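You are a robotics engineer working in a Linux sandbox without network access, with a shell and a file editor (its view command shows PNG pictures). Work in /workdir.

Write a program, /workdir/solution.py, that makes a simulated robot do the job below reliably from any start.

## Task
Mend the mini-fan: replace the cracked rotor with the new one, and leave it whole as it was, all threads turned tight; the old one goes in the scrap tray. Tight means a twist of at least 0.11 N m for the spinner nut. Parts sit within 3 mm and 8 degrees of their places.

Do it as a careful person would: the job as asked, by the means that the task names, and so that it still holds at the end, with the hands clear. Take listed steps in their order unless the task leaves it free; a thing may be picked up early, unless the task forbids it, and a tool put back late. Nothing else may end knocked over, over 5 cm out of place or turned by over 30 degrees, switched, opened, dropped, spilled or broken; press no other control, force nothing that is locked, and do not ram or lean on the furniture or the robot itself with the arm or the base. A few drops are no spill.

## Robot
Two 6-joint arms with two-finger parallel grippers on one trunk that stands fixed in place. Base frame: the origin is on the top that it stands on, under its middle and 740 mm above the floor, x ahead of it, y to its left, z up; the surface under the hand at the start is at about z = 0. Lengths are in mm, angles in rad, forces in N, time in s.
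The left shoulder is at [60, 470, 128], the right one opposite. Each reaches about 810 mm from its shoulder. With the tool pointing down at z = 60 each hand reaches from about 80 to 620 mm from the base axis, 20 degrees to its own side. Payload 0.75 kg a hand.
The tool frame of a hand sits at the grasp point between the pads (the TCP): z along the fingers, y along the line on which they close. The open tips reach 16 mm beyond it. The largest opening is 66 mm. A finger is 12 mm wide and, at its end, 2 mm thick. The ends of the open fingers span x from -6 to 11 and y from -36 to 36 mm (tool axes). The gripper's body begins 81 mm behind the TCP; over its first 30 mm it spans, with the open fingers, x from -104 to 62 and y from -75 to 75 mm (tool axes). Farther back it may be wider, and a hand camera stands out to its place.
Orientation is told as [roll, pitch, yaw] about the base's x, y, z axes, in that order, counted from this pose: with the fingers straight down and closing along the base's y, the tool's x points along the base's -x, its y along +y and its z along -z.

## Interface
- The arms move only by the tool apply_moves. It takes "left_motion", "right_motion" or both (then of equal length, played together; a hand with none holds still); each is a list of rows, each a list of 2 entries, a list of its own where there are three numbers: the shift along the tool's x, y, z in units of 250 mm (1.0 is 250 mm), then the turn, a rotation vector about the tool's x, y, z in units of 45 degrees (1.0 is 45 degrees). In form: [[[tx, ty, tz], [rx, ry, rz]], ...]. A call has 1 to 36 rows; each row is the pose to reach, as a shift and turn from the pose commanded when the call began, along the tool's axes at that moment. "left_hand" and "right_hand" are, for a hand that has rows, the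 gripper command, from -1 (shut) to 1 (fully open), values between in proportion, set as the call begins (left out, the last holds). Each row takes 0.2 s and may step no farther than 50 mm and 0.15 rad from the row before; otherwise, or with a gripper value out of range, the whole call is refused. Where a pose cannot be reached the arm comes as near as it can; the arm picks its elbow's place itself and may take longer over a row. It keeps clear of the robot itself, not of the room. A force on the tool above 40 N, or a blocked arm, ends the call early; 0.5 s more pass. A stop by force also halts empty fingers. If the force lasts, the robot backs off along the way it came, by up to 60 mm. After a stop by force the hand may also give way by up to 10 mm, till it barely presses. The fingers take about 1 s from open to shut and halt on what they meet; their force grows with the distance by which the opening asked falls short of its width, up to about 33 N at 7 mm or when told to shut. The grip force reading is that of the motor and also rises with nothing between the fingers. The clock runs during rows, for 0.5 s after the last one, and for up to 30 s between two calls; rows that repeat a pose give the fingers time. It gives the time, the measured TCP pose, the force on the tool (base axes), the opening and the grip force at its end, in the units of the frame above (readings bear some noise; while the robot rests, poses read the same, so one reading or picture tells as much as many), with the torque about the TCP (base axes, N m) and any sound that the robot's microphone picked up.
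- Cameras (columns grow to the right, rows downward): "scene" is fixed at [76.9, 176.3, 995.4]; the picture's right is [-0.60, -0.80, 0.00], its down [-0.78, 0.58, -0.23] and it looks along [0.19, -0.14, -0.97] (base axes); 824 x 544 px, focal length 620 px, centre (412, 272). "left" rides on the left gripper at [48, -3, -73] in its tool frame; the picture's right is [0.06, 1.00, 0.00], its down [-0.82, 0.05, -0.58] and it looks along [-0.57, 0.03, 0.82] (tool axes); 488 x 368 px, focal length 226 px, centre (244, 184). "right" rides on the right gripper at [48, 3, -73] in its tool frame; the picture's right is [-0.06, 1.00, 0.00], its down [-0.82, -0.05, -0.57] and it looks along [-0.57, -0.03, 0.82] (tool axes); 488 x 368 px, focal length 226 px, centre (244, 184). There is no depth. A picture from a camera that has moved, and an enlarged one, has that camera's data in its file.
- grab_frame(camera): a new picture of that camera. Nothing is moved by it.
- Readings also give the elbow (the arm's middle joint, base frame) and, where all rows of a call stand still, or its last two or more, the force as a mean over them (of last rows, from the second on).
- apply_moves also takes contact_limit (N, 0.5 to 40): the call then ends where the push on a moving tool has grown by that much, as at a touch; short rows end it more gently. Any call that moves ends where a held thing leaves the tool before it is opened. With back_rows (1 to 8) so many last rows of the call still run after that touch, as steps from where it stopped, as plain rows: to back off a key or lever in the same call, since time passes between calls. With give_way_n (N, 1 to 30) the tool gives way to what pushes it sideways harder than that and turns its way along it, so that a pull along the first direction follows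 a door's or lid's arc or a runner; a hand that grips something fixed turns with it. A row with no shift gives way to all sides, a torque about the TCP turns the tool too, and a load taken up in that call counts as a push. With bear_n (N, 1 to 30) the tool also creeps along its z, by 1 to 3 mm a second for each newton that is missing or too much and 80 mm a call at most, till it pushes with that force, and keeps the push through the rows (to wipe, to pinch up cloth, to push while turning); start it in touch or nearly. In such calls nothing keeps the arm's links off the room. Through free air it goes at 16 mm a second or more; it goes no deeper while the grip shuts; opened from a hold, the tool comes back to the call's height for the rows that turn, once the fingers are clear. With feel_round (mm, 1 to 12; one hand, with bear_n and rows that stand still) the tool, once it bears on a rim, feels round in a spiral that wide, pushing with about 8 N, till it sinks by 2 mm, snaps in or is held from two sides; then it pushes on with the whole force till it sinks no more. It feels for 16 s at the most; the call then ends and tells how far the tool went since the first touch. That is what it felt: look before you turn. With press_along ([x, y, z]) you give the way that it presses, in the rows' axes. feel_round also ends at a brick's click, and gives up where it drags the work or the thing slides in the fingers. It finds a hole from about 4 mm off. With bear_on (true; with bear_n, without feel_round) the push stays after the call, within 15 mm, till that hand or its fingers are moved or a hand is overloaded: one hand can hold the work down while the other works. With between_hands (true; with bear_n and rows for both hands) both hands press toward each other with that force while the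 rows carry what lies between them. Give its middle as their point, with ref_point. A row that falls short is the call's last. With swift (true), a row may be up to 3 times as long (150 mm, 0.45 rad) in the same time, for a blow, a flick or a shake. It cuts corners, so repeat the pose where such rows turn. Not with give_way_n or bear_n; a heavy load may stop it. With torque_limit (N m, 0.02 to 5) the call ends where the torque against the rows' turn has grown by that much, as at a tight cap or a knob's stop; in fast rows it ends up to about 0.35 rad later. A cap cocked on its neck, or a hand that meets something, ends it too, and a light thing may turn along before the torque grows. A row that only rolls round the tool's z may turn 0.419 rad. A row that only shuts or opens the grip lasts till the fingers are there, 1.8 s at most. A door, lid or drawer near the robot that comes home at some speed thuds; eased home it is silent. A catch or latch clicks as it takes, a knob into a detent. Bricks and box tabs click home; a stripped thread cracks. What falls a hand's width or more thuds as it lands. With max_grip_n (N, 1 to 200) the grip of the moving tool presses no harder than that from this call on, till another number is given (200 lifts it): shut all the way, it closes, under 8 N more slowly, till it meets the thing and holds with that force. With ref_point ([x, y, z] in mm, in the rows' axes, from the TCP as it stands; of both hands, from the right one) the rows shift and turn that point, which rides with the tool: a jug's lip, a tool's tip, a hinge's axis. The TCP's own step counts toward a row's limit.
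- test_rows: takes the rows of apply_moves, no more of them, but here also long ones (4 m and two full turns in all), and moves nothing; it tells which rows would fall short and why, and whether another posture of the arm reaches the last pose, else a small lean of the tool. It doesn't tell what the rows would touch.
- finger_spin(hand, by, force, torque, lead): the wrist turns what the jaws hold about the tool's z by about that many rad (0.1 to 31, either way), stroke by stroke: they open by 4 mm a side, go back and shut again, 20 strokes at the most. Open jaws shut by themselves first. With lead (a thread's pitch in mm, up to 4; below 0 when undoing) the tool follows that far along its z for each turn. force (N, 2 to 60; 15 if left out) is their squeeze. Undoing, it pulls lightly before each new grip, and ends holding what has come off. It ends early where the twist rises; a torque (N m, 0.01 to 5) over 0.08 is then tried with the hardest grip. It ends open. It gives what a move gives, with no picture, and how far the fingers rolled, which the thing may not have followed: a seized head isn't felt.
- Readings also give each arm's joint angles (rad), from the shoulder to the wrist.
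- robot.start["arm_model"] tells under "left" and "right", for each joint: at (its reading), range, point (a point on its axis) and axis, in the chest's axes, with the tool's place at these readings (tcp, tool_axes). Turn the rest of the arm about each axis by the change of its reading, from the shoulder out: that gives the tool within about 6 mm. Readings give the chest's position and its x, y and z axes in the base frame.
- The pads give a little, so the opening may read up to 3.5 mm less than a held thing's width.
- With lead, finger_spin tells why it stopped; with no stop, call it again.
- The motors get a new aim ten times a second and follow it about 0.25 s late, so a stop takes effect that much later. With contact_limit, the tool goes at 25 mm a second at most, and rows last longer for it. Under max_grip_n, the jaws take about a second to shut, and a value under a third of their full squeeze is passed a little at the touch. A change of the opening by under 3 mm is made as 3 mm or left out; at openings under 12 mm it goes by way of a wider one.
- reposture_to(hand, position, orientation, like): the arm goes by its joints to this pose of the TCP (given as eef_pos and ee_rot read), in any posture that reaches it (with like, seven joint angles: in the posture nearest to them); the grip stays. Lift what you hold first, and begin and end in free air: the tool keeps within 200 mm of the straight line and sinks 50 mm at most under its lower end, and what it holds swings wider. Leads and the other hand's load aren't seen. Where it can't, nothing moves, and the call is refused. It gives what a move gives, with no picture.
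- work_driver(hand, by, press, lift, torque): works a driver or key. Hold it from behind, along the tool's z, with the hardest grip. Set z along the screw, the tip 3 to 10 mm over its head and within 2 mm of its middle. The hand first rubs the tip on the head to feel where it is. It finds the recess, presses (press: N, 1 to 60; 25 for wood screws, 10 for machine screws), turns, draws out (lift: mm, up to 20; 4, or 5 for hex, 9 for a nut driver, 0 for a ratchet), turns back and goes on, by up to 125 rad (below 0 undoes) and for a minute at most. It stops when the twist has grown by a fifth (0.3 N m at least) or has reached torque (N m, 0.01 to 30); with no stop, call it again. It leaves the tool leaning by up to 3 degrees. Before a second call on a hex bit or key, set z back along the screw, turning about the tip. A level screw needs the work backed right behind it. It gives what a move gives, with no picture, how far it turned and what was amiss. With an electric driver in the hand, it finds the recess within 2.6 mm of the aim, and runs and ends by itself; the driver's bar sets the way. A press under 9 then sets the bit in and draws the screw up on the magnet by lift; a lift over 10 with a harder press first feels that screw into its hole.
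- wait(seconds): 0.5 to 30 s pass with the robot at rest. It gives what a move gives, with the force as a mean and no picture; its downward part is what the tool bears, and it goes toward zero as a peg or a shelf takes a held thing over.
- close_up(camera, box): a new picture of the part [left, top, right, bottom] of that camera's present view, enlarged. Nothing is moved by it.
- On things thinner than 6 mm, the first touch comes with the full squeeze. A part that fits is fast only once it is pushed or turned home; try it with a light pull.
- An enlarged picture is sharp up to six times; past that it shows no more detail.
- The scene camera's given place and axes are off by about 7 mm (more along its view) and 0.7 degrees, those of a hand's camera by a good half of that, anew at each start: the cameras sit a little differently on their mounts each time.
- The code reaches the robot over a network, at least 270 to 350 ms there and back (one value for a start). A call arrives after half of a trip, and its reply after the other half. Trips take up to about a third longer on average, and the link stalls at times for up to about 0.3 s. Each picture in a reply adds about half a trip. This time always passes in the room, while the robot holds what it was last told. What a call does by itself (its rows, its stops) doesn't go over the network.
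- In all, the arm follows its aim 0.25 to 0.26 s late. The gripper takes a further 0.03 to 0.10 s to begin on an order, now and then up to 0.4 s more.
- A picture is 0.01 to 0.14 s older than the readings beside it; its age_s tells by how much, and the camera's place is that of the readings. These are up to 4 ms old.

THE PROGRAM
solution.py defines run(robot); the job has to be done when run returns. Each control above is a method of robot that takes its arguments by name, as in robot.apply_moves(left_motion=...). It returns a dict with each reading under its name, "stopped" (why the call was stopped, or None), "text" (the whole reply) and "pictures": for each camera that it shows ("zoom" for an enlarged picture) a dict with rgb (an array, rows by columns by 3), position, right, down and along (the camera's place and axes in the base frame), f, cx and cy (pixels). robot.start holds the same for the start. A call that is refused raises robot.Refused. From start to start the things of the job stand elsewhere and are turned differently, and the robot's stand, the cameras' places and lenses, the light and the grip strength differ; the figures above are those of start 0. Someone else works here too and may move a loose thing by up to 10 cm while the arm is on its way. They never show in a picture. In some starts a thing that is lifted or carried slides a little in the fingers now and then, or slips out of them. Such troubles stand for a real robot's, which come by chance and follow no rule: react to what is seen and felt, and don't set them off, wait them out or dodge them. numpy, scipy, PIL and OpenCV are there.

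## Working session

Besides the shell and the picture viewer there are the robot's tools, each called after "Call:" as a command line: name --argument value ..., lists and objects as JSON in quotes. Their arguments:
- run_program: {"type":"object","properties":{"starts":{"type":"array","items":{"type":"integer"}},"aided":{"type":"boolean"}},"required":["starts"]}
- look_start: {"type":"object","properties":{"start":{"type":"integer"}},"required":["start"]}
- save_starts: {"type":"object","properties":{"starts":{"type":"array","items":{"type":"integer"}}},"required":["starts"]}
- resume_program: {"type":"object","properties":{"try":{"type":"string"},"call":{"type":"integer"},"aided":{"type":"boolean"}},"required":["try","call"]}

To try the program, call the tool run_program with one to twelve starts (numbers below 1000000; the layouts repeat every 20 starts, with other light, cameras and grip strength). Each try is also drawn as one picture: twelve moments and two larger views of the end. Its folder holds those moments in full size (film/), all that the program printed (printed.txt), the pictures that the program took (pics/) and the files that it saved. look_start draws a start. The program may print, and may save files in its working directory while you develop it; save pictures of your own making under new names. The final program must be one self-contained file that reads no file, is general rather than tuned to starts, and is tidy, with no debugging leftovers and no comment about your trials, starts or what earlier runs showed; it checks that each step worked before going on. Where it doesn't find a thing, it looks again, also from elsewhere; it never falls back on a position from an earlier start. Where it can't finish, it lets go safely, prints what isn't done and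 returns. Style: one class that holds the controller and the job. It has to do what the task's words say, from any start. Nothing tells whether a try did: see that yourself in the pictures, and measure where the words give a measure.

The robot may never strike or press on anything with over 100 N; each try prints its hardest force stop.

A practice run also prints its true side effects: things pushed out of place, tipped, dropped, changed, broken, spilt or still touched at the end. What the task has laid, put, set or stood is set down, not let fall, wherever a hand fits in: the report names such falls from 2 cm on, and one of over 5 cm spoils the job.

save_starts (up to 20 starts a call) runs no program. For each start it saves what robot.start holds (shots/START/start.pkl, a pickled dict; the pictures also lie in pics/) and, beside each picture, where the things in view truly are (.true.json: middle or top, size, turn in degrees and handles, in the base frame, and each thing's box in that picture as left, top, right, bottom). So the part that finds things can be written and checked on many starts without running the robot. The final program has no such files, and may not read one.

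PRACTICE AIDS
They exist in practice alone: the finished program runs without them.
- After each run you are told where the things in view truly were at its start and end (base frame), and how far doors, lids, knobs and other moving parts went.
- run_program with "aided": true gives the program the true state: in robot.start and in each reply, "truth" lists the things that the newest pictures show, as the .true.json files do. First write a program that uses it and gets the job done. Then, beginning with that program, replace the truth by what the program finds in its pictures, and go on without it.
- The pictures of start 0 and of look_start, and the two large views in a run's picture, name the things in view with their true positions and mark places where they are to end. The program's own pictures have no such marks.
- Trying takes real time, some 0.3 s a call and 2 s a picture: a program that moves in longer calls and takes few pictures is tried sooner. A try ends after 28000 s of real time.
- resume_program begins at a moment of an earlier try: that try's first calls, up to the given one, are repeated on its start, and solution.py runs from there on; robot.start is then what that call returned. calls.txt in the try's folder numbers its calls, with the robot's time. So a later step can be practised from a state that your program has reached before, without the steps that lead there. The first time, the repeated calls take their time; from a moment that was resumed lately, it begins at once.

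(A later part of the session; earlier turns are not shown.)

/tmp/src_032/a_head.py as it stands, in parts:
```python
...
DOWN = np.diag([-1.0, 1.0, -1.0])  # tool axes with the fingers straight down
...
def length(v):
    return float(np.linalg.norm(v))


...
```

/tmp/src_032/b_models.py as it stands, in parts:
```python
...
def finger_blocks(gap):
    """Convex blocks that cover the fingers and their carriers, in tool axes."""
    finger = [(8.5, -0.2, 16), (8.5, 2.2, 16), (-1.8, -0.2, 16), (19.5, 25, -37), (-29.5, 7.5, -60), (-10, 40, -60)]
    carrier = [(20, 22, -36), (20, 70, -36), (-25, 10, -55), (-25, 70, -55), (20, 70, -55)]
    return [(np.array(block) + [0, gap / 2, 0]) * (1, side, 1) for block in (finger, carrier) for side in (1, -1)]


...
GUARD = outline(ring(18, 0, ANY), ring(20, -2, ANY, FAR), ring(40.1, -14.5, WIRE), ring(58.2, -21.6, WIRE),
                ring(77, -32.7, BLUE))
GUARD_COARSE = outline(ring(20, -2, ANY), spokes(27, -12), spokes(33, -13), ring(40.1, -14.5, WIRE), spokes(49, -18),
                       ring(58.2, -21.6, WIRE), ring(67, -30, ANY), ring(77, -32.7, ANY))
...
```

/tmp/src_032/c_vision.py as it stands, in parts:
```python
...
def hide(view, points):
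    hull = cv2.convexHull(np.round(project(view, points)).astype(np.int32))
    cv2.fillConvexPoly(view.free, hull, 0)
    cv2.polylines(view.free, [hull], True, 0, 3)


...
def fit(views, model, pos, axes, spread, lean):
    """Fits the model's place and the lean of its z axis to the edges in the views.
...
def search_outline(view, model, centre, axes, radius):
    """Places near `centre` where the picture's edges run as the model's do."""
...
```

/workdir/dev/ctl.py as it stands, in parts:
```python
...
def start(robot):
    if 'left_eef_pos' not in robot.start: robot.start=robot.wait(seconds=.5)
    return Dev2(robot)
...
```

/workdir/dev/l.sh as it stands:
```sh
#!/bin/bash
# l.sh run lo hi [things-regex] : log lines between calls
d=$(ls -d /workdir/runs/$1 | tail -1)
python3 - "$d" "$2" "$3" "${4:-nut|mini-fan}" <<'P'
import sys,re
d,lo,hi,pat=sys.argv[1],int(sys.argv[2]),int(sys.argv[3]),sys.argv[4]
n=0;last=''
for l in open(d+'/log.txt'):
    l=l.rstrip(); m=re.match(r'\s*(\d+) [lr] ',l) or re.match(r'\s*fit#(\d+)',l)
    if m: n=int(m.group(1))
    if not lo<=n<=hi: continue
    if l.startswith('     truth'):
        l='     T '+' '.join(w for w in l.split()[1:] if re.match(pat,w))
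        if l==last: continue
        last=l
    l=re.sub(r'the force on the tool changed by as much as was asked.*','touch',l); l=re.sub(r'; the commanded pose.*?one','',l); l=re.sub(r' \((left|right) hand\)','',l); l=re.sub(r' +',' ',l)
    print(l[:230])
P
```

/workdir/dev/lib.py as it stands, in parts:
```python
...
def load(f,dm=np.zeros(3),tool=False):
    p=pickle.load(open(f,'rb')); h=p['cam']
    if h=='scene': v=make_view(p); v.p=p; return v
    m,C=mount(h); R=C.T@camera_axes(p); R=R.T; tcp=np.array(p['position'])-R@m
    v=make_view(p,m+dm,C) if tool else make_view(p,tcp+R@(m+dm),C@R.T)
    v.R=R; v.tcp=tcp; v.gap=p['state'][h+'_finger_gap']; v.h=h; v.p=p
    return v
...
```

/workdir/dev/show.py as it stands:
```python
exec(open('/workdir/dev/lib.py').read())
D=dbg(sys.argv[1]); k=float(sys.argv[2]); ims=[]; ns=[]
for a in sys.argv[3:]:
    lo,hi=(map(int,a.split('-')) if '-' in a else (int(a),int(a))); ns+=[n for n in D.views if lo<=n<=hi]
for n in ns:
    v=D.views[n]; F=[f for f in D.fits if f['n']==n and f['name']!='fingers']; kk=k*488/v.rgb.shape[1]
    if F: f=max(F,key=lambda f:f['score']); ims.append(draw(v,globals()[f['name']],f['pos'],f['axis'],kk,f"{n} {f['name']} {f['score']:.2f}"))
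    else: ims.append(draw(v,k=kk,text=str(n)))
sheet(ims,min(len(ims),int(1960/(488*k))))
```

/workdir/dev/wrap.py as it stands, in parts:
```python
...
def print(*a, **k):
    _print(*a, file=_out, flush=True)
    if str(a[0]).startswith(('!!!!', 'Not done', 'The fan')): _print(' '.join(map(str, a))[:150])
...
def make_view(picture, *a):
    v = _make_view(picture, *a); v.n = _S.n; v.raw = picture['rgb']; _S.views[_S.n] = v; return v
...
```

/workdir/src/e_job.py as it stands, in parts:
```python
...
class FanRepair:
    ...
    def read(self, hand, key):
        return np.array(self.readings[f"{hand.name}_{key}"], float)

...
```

View /tmp/v.png

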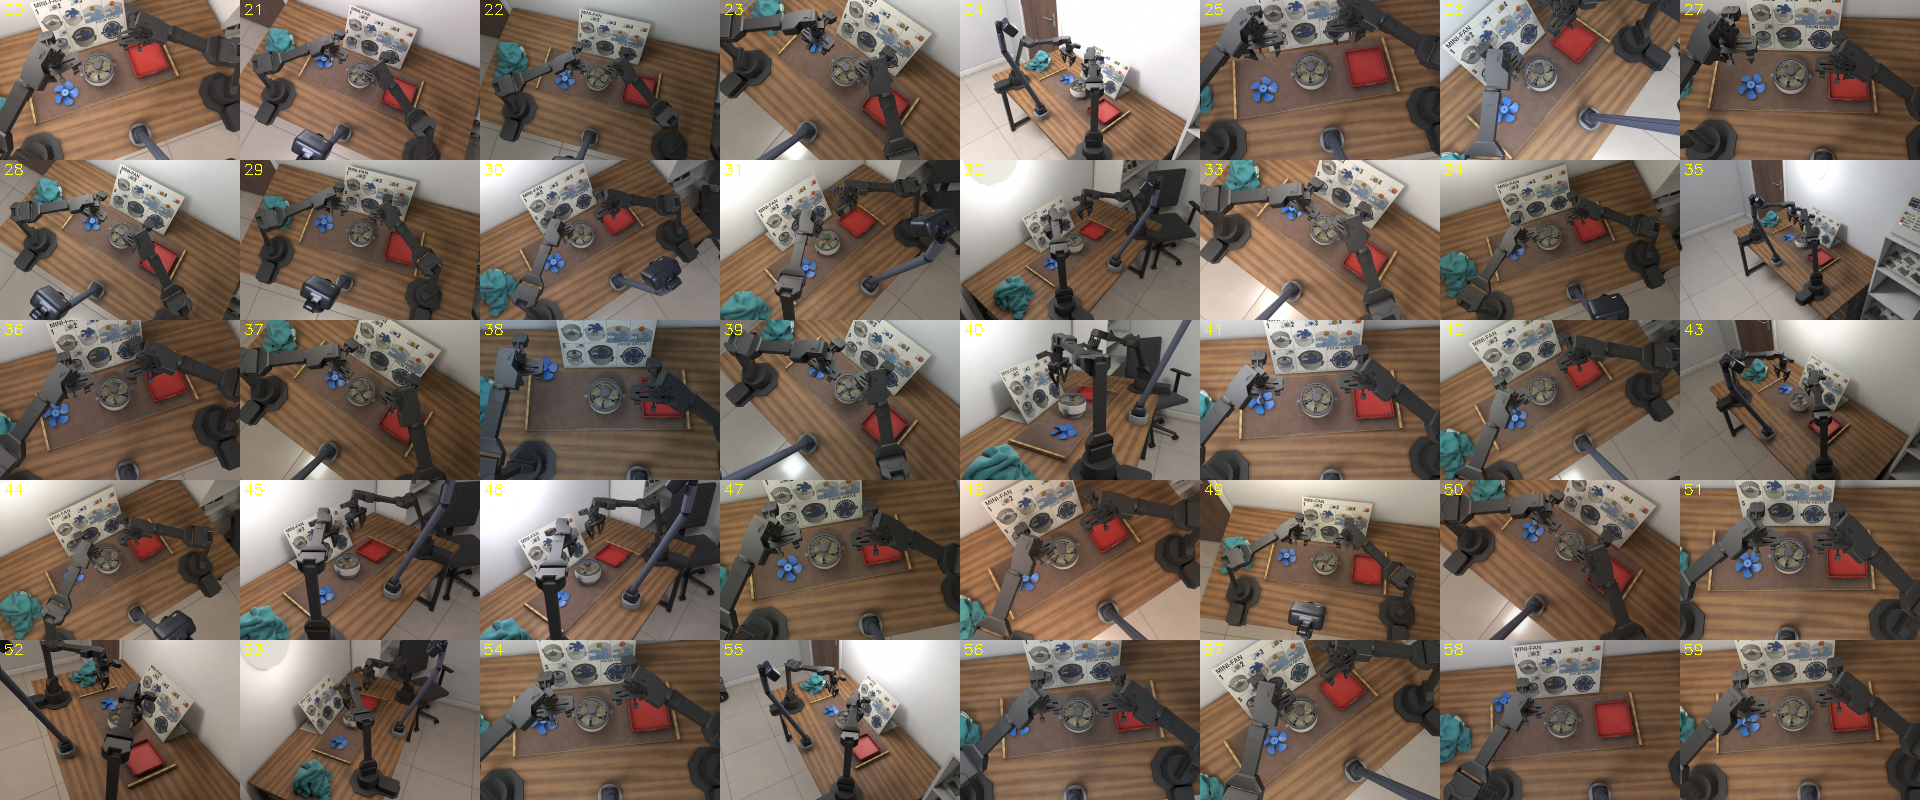

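```bash
cd /workdir && cat > /tmp/g.py <<'E'
exec(open('/workdir/dev/lib.py').read())
import time
np.set_printoptions(precision=0,suppress=True)
def tr(s,name):
    for c in ('scene','left','right'):
        T=json.load(open(f'/workdir/shots/{s}/pics/000_{c}.true.json')); T=T['things'] if isinstance(T,dict) else T
        for x in T:
            if x['name']==name and 'centre' in x: return np.array(x['centre'],float)
def hv(st,h):
    v=make_view(st['pictures'][h]); a=Rotation.from_euler('xyz',st[h+'_ee_rot']).as_matrix()@DOWN
    for b in finger_blocks(66): hide(v,np.array(st[h+'_eef_pos'])+b@a.T)
    return v
if __name__=='__main__':
  for s in range(20,60):
    st=pickle.load(open(f'/workdir/shots/{s}/start.pkl','rb')); g=tr(s,'mini-fan'); o=f'{s}'
    for h in ('left','right','scene'):
        v=hv(st,h) if h!='scene' else make_view(st['pictures'][h])
        o+=f' | {h[0]} {(g-st[h+"_eef_pos"])[:2]}' if h!='scene' else ' | s'
        for sc,p in search_outline(v,GUARD_COARSE,np.array([330,0,131.]),np.eye(3),250)[:3]:
            F=fit([v],GUARD,p,np.eye(3),5,.07); ok=length((F.pos-g)[:2])<35
            if ok or F.score>.25 or sc>.15: o+=f' {"T" if ok else "f"}{sc:.2f}/{F.score:.2f}/{F.count}'
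    print(o)
E
python3 /tmp/g.py
```

```text
20 | l [  77. -130.] T0.25/0.52/183 T0.19/0.20/89 f0.14/0.36/153 | r [ 14. 186.] T0.29/0.79/228 f0.16/0.27/122 | s T0.43/0.64/374 T0.20/0.49/290 f0.18/0.29/169
21 | l [  45. -132.] T0.26/0.67/298 f0.19/0.18/97 f0.14/0.31/137 | r [ 77. 121.] T0.30/0.68/219 T0.19/0.24/99 f0.16/0.09/39 | s T0.32/0.48/283 f0.17/0.24/143 f0.15/0.26/151
22 | l [  38. -120.] T0.27/0.73/284 T0.19/0.28/138 | r [ 10. 118.] T0.36/0.89/441 f0.15/0.27/162 f0.14/0.29/173 | s T0.37/0.49/289 f0.19/0.24/141 f0.18/0.20/118
23 | l [  40. -121.] T0.23/0.57/214 T0.19/0.27/114 f0.14/0.30/138 | r [ 13. 134.] T0.29/0.84/359 f0.16/0.31/183 f0.15/0.34/200 | s T0.39/0.53/313 f0.19/0.24/144 f0.16/0.24/141
24 | l [  19. -123.] T0.21/0.77/344 f0.13/0.31/83 f0.13/0.27/127 | r [ 37. 145.] T0.32/0.77/330 f0.16/0.07/38 f0.16/0.30/175 | s T0.18/0.38/222 f0.16/0.36/209
25 | l [   6. -149.] T0.34/0.57/311 T0.17/0.22/116 | r [-32. 148.] T0.32/0.85/338 f0.17/0.33/193 f0.15/0.29/169 | s T0.45/0.59/345 f0.19/0.22/132 f0.17/0.23/137
26 | l [ -28. -132.] T0.25/0.80/351 | r [ -4. 163.] T0.30/0.76/243 T0.15/0.28/130 f0.14/0.34/188 | s T0.43/0.50/295 T0.18/0.25/145 T0.15/0.24/141
27 | l [  59. -157.] T0.23/0.52/246 f0.19/0.18/100 f0.13/0.32/101 | r [ 66. 171.] T0.26/0.77/207 f0.16/0.21/94 f0.14/0.31/182 | s T0.48/0.55/324 T0.22/0.22/131 f0.17/0.26/151
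28 | l [  52. -143.] T0.20/0.75/230 T0.14/0.33/148 f0.12/0.30/92 | r [ 84. 145.] T0.25/0.63/170 T0.16/0.18/64 f0.16/0.15/72 | s T0.32/0.53/311 f0.18/0.28/163 f0.13/0.25/147
29 | l [ -19. -152.] T0.23/0.69/270 T0.14/0.23/108 | r [-27. 113.] T0.35/0.86/376 f0.15/0.34/193 f0.14/0.27/159 | s T0.40/0.55/321 T0.19/0.27/158 f0.18/0.22/128
30 | l [  42. -127.] T0.25/0.80/289 T0.20/0.26/107 f0.13/0.32/142 | r [ 79. 130.] T0.25/0.61/166 T0.19/0.30/103 f0.16/0.23/135 | s T0.34/0.47/275 T0.19/0.18/105 f0.16/0.25/146
31 | l [  17. -117.] T0.30/0.78/372 T0.17/0.32/153 f0.16/0.30/170 | r [ 28. 126.] T0.35/0.84/328 T0.17/0.28/137 f0.15/0.32/188 | s T0.24/0.48/280 f0.18/0.25/145 f0.13/0.31/181
32 | l [   4. -189.] T0.21/0.60/192 | r [ 12. 130.] T0.39/0.85/378 f0.16/0.29/166 f0.15/0.33/194 | s T0.15/0.43/251
33 | l [  29. -100.] T0.25/0.77/336 f0.17/0.26/150 T0.17/0.27/132 | r [ 10. 121.] T0.23/0.87/374 f0.15/0.33/196 | s T0.35/0.59/345 f0.19/0.19/111 f0.18/0.24/141
34 | l [  48. -137.] T0.19/0.68/237 f0.17/0.26/103 f0.12/0.31/139 | r [ 27. 173.] T0.29/0.69/248 f0.14/0.29/171 | s T0.39/0.50/296 f0.18/0.32/186 T0.18/0.23/137
35 | l [  34. -110.] T0.22/0.81/326 T0.20/0.31/153 f0.13/0.26/140 | r [ 79. 128.] T0.27/0.72/238 T0.18/0.21/96 f0.15/0.06/30 | s f0.15/0.27/161 f0.14/0.25/149
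36 | l [  15. -162.] T0.28/0.76/329 T0.13/0.31/155 | r [ 44. 111.] T0.31/0.88/300 T0.19/0.30/131 f0.12/0.31/131 | s T0.42/0.55/321 T0.19/0.20/116 f0.18/0.29/172
37 | l [  31. -103.] T0.20/0.75/287 T0.17/0.30/150 f0.14/0.36/160 | r [ 27. 175.] T0.27/0.62/253 f0.17/0.08/45 T0.16/0.24/124 | s T0.43/0.55/325 f0.16/0.27/160 T0.14/0.18/106
38 | l [ -30. -289.] f0.05/0.39/32 | r [ 65. 155.] T0.23/0.72/166 f0.16/0.11/44 f0.15/0.28/163 | s T0.47/0.61/358 f0.16/0.19/114 f0.16/0.24/142
39 | l [ 89. -77.] T0.29/0.41/139 f0.18/0.28/159 f0.18/0.20/94 | r [  8. 112.] T0.41/0.92/459 f0.15/0.29/172 f0.13/0.31/185 | s T0.41/0.51/298 T0.18/0.23/135 f0.17/0.22/129
40 | l [   1. -135.] T0.24/0.72/370 f0.10/0.34/100 | r [ 68. 127.] T0.28/0.79/275 f0.18/0.36/133 | s T0.25/0.51/303 T0.16/0.50/292 f0.10/0.29/170
41 | l [   5. -189.] T0.27/0.73/227 f0.11/0.33/152 T0.09/0.31/116 | r [ 21. 157.] T0.29/0.82/379 f0.16/0.35/206 T0.15/0.22/111 | s T0.52/0.67/393 f0.18/0.19/109 f0.16/0.19/114
42 | l [  54. -148.] T0.21/0.74/238 T0.13/0.25/115 | r [ 26. 172.] T0.30/0.78/357 f0.17/0.12/61 f0.14/0.27/160 | s T0.43/0.60/352 T0.19/0.16/94 f0.17/0.30/178
43 | l [  49. -139.] T0.23/0.49/169 f0.16/0.30/131 | r [ 18. 150.] T0.34/0.82/332 f0.13/0.28/164 | s T0.28/0.66/390 f0.18/0.24/142 f0.17/0.23/138
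44 | l [  13. -104.] T0.21/0.77/352 f0.15/0.34/104 | r [ 32. 135.] T0.31/0.78/296 T0.17/0.28/136 f0.15/0.31/185 | s T0.34/0.49/285 T0.19/0.22/129 f0.13/0.28/165
45 | l [ -13. -116.] T0.28/0.77/380 | r [-38. 130.] T0.33/0.89/382 f0.17/0.33/194 f0.14/0.27/162 | s T0.33/0.46/268 f0.14/0.28/167 T0.13/0.49/287
46 | l [ -18. -156.] T0.26/0.78/316 T0.13/0.24/107 | r [-26. 116.] T0.35/0.92/381 | s T0.30/0.52/303 T0.16/0.26/152
47 | l [  34. -129.] T0.27/0.51/264 T0.19/0.25/134 f0.13/0.36/144 | r [ 67. 178.] T0.31/0.65/240 f0.17/0.11/57 f0.14/0.31/180 | s T0.48/0.62/364 f0.19/0.21/121 f0.16/0.25/147
48 | l [  31. -103.] T0.24/0.78/302 T0.20/0.20/105 f0.13/0.38/169 | r [ 26. 171.] T0.31/0.72/286 f0.17/0.10/52 f0.16/0.27/161 | s T0.36/0.54/317 f0.19/0.31/181 f0.17/0.20/116
49 | l [ -18. -157.] T0.25/0.76/300 f0.15/0.19/115 | r [-27. 112.] T0.41/0.89/407 f0.15/0.28/163 f0.14/0.27/157 | s T0.40/0.52/307 f0.18/0.23/137 f0.18/0.21/126
50 | l [  38. -119.] f0.19/0.29/146 T0.19/0.80/321 f0.13/0.29/160 | r [ 78. 126.] T0.20/0.74/184 T0.16/0.73/181 f0.14/0.29/171 | s T0.35/0.60/355 f0.17/0.22/127 f0.17/0.24/140
51 | l [ 11. -96.] T0.31/0.82/406 f0.20/0.31/173 f0.14/0.28/157 | r [ 43. 158.] T0.33/0.67/271 f0.16/0.09/49 f0.15/0.27/161 | s T0.46/0.58/343 f0.18/0.25/147 f0.17/0.18/105
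52 | l [  51. -142.] T0.21/0.72/204 T0.18/0.28/106 f0.13/0.29/137 | r [ 28. 178.] T0.26/0.74/195 f0.18/0.06/32 T0.13/0.34/150 | s T0.22/0.29/169 f0.15/0.28/167
53 | l [  36. -115.] T0.27/0.53/262 f0.20/0.21/115 f0.17/0.30/170 | r [ 77. 123.] T0.29/0.73/255 f0.19/0.23/116 f0.16/0.15/71 | s
54 | l [  44. -130.] T0.20/0.65/235 f0.18/0.27/111 f0.12/0.34/175 | r [ 19. 150.] T0.31/0.78/307 f0.15/0.37/216 | s T0.47/0.64/373 f0.18/0.18/108 f0.17/0.27/158
55 | l [  47. -135.] T0.21/0.76/230 T0.15/0.16/61 | r [ 23. 164.] T0.25/0.68/220 f0.14/0.30/173 | s T0.17/0.44/259 f0.17/0.20/117 f0.16/0.29/170
56 | l [   9. -136.] T0.31/0.77/376 T0.16/0.29/144 | r [ 58. 132.] T0.27/0.69/252 T0.17/0.25/127 f0.13/0.26/92 | s T0.49/0.64/373 T0.17/0.19/113 f0.15/0.20/119
57 | l [ 27. -94.] T0.26/0.60/303 f0.15/0.33/169 T0.14/0.18/97 | r [ 29. 180.] T0.18/0.58/181 f0.17/0.11/58 f0.14/0.32/190 | s T0.38/0.47/276 T0.22/0.15/86 f0.15/0.22/132
58 | l [  15. -147.] T0.21/0.74/334 T0.14/0.29/142 | r [-41. 610.] | s T0.47/0.64/375 f0.18/0.18/106 f0.16/0.23/137
59 | l [  50. -142.] T0.24/0.64/299 T0.18/0.22/124 | r [ 20. 156.] T0.43/0.61/299 f0.17/0.34/198 f0.17/0.07/38 | s T0.49/0.65/378 T0.17/0.15/88 f0.15/0.24/139
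```

```bash
cd /workdir && dev/l.sh 032_start26 136 205 'collar' | grep -E "^ T|====|!!!!|fit#.*COLLAR|^1[89][0-9]|^20|^13[89]|^14[01]" | cut -c1-150 | head -70; python3 dev/show.py 032_start26 0.8 180-200
```

```text
138 r move<reach<travel p=[ 230.4 -167.1 56.1] e=[-0.5 0.8 0.5] q6=1.00 F=[1. 0.4 1.6] Mz=0.02 gap=24.6
 T collar[229,-162,40]y-91t1
 fit#139 COLLAR s=0.98/99 pos=[ 229.4 -166.7 43. ] d=[-0.1 0.4 -3.5] ax=[-0.2 -0.3] tool=[ 0.6 -0.2 12.8] lean=[ 0.3 -0.3]
140 r move<touch_down<park p=[ 231.8 -168. 48.9] e=[ 0.8 0.3 -0.2] q6=1.00 F=[-1.3 -0.3 0.8] Mz=-0.01 gap=24.6 {'contact_limit': 8}
141 r move<touch_down<park p=[ 231.9 -166.6 27.9] e=[ 0.9 1.7 14.8] q6=1.00 F=[0.8 1.4 1.7] Mz=0.01 gap=24.6 {'contact_limit': 4} stopped in row 11: t
==== remove_old_rotor from call 143 t=279.5
 T collar[230,-161,12]y-91t0
==== fit_new_rotor from call 166 t=318.5
 T collar[231,-161,12]y-91t0
182 r move<line_up<enter_shaft p=[307.1 -13.9 145.1] e=[1.2 1. 1.1] q6=1.05 F=[0.5 0.5 1.3] Mz=-0.02 gap=35.9
183 r move<line_up<enter_shaft p=[307.4 -15.8 140.3] e=[ 1.5 -0.9 -2.7] q6=1.05 F=[3.9 6.8 1. ] Mz=0.02 gap=35.9
184 r move<line_up<enter_shaft p=[306.4 -15. 140.1] e=[ 0.5 -0.1 -1.9] q6=1.06 F=[4. 7. 0.5] Mz=0.03 gap=35.9
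185 r move<press_to<enter_shaft p=[306.3 -15.1 133. ] e=[ 0.4 -0.2 2. ] q6=1.05 F=[0.5 0.1 2. ] Mz=-0.03 gap=35.9
186 r move<press_to<slide_on p=[306. -14.5 95.5] e=[0.1 0.4 1.5] q6=1.05 F=[0.8 1.6 6.4] Mz=0.0 gap=35.6
187 r move<release<slide_on p=[306.5 -13.9 94.4] e=[ 0.5 0.6 -1.1] q6=1.05 F=[1.4 1. 0.5] Mz=0.04 gap=49.7
188 r move<reach<release p=[305.7 -13.7 121. ] e=[-0.6 0.4 -0.9] q6=1.05 F=[ 0.4 0.5 -2.3] Mz=0.02 gap=49.7
189 r move<reach<travel p=[304.8 -14.2 132.1] e=[-0.1 0.2 -0.3] q6=1.06 F=[ 0.8 1.6 -1.4] Mz=0.02 gap=52.7
==== fit_collar from call 191 t=362.0
192 r move<reach<travel p=[ 232.7 -166.8 137. ] e=[ 0.3 -0.6 4.7] q6=1.01 F=[2.2 4. 1.2] Mz=0.03 gap=65.8
193 r move<reach<travel p=[ 232.9 -166.6 80.8] e=[ 0.5 -0.4 0. ] q6=1.00 F=[ 0.8 -0.4 1.5] Mz=0.01 gap=65.8
 T collar[257,-86,12]y-73t0
 fit#194 COLLAR s=0.33/40 pos=[ 228.3 -210.8 13.4] d=[ 0.8 -0.1 -1.4] ax=[-1. 1.3] tool=[ 4. -44.4 66.8] lean=[1.1 1.5]
 fit#194 COLLAR s=0.33/40 pos=[ 228.4 -210.9 13.1] d=[-4. -0.2 -1.7] ax=[-0.8 1.3] tool=[ 3.9 -44.5 67.1] lean=[1. 1.5]
195 r move<reach<travel p=[ 130.5 -291.3 202.7] e=[ 0.5 -1.3 2.7] q6=1.15 F=[2.6 1.8 1.8] Mz=0.05 gap=65.8
197 r move<reach<travel p=[ 130.5 -288.1 188.2] e=[ 0.5 1.9 -1.8] q6=1.14 F=[ 0.1 -0.5 2.2] Mz=0.01 gap=65.8
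199 r move<reach<travel p=[131.2 -92.4 187.4] e=[ 1.2 -2.4 -2.6] q6=1.36 F=[-0.9 -2.9 -0.5] Mz=0.01 gap=65.8
201 r move<reach<travel p=[ 300.3 -290. 189. ] e=[ 0.3 0. -1. ] q6=0.61 F=[-2.9 -1.2 -1.9] Mz=-0.01 gap=65.8
203 r move<reach<travel p=[299.5 -88. 187.7] e=[-0.5 2. -2.3] q6=1.00 F=[-2.6 -4.7 -2.4] Mz=0.01 gap=65.8
205 r move<reach<travel p=[ 21.8 -202.4 190.4] e=[ 1.8 -2.4 0.4] q6=1.68 F=[-0.1 3.2 0.1] Mz=-0.03 gap=65.8
!!!! the collar wasn't found @ fit_collar:1103 slide_on:1087 take:799 find:728
```

View /tmp/v.png

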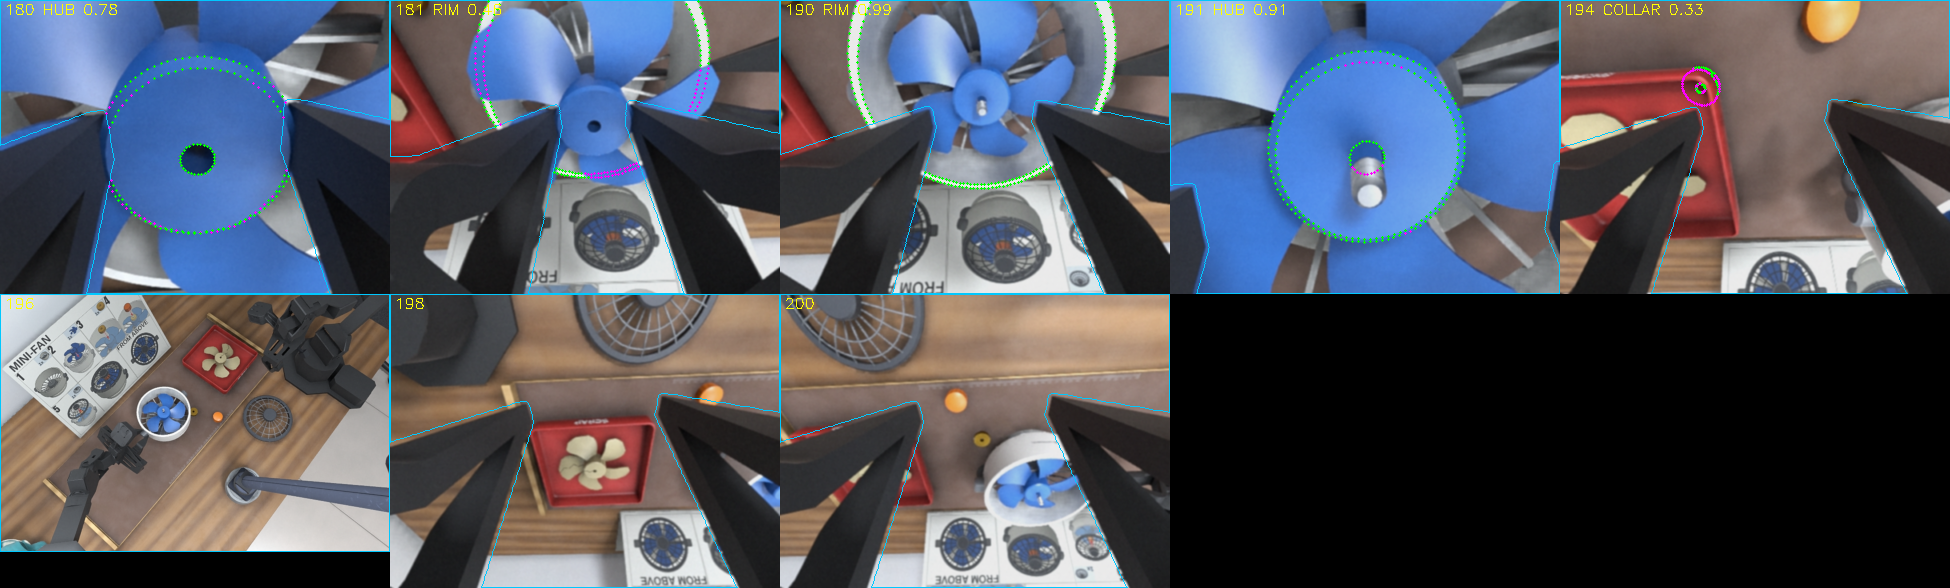

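```bash
cd /workdir && cat > dev/events.py <<'E'
import pickle,glob,sys,numpy as np
for d in sorted(glob.glob('/workdir/runs/'+sys.argv[1]+'*')):
    try: D=pickle.load(open(d+'/dbg.pkl','rb'))
    except OSError: continue
    last={}; out=[]
    for n,c,k,r in D['log']:
        if 'left the tool' in (r.get('stopped') or ''): 
            h='left' if 'left_motion' in k else 'right'; out.append(f"SLIP@{n}{np.round(r[h+'_eef_pos'])}"); last['slip']=n
        t=r.get('truth'); t=t['things'] if isinstance(t,dict) else t
        if c=='apply_moves':
            for h in('left','right'):
                if r[h+'_grasp_force']>15 and 22<r[h+'_finger_gap']<41: last['grip']=n
        for x in t or []:
            if 'centre' not in x or x['name'].split()[-1] not in('rotor','nut','collar','guard','tray','mini-fan','leaflet','board'): continue
            p=np.array(x['centre']); nm=x['name']
            if nm in last and c!='apply_moves':
                q,m=last[nm]
                if np.linalg.norm(p-q)>12 and abs(p[2]-q[2])<10 and p[2]<30 or (m<last.get('slip',-1) and np.linalg.norm(p-q)>5): out.append(f"{nm}@{m}-{n}{q}->{p}t{x['tilt']}")
            if c!='apply_moves': last[nm]=(p,n)
    if out: print(d.split('/')[-1],*out)
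E
python3 dev/events.py 03 | sed 's/\. / /g'; dev/l.sh 032_start29 160 186 'new' | grep -B4 -A8 '!!!!' | cut -c1-200; grep '!!!!' runs/032_start29/log.txt
```

```text
030_start16 SLIP@390[394 -87 122.] brass collar@330-392[375 -65  92.]->[396 -74  99.]t9 spinner nut@330-392[375 -65 105.]->[398 -74 112.]t9 cracked rotor@330-392[379 -65  76.]->[397 -73  83.]t9 mini-fan@330-392[375 -65  57.]->[390 -73  65.]t9
030_start18 SLIP@95[234 252  55.] spinner nut@91-101[355 141 115.]->[237 247  16.]t0
030_start4 SLIP@282[393 -45 114.] brass collar@226-296[361 -11  92.]->[366 -13  92.]t0 spinner nut@226-296[361 -11 104.]->[366 -13 105.]t0 cracked rotor@226-296[364 -12  76.]->[369 -14  76.]t0 mini-fan@226-296[361 -11  57.]->[366 -13  57.]t0
031_start12 cracked rotor@303-305[131 -32  12.]->[  96 -118   12.]t0
032_start23 SLIP@171[235 205 132.]
032_start26 brass collar@191-194[ 231 -161   12.]->[257 -86  12.]t0
032_start29 brass collar@201-204[ 230 -160   12.]->[ 305 -146   12.]t0
032_start31 new rotor@164-167[127  32  12.]->[101  78  12.]t0 SLIP@198[ 235 -176  118.] brass collar@195-204[ 237 -178   12.]->[ 234 -185   12.]t0
181 r set_gap<shut_on<grasp p=[ 81.2 105.5 36.9] q6=1.51 F=[0.4 4.2 0.1] Mz=-0.01 gap=36.7
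182 r move<reach<travel p=[ 80.8 92.7 159.2] e=[ -0.4 -12.8 8.5] q6=1.52 F=[ 0.3 -4.6 -1.8] Mz=0.0 gap=36.7
183 r move<reach<travel p=[ 81.5 98.2 134.7] e=[ 0.3 -7.3 -16. ] q6=1.52 F=[-0.5 8.2 1.4] Mz=-0.02 gap=36.7
184 r move<reach<travel p=[ 80.4 95.6 151.4] e=[-0.8 -9.9 0.7] q6=1.53 F=[0.7 6. 0.5] Mz=0.0 gap=36.7
!!!! apply_moves was refused: row 4 steps farther than a row can; nothing moved @ fit_new_rotor:1100 slide_on:1088 enter_shaft:985 line_up:963 travel:536 reach:507 move:489 send:454 call:1280 call:429
fit_new_rotor: apply_moves was refused: row 4 steps farther than a row can; nothing moved
186 r move<back_off<recover p=[ 79.2 77.7 203.8] e=[ -1.8 -17.8 7.4] q6=1.52 F=[0.1 6. 0.4] Mz=-0.05 gap=36.7
!!!!  apply_moves was refused: row 4 steps farther than a row can; nothing moved @ fit_new_rotor:1100 slide_on:1088 enter_shaft:985 line_up:963 travel:536 reach:507 move:489 send:454 call:1280 call:429
```

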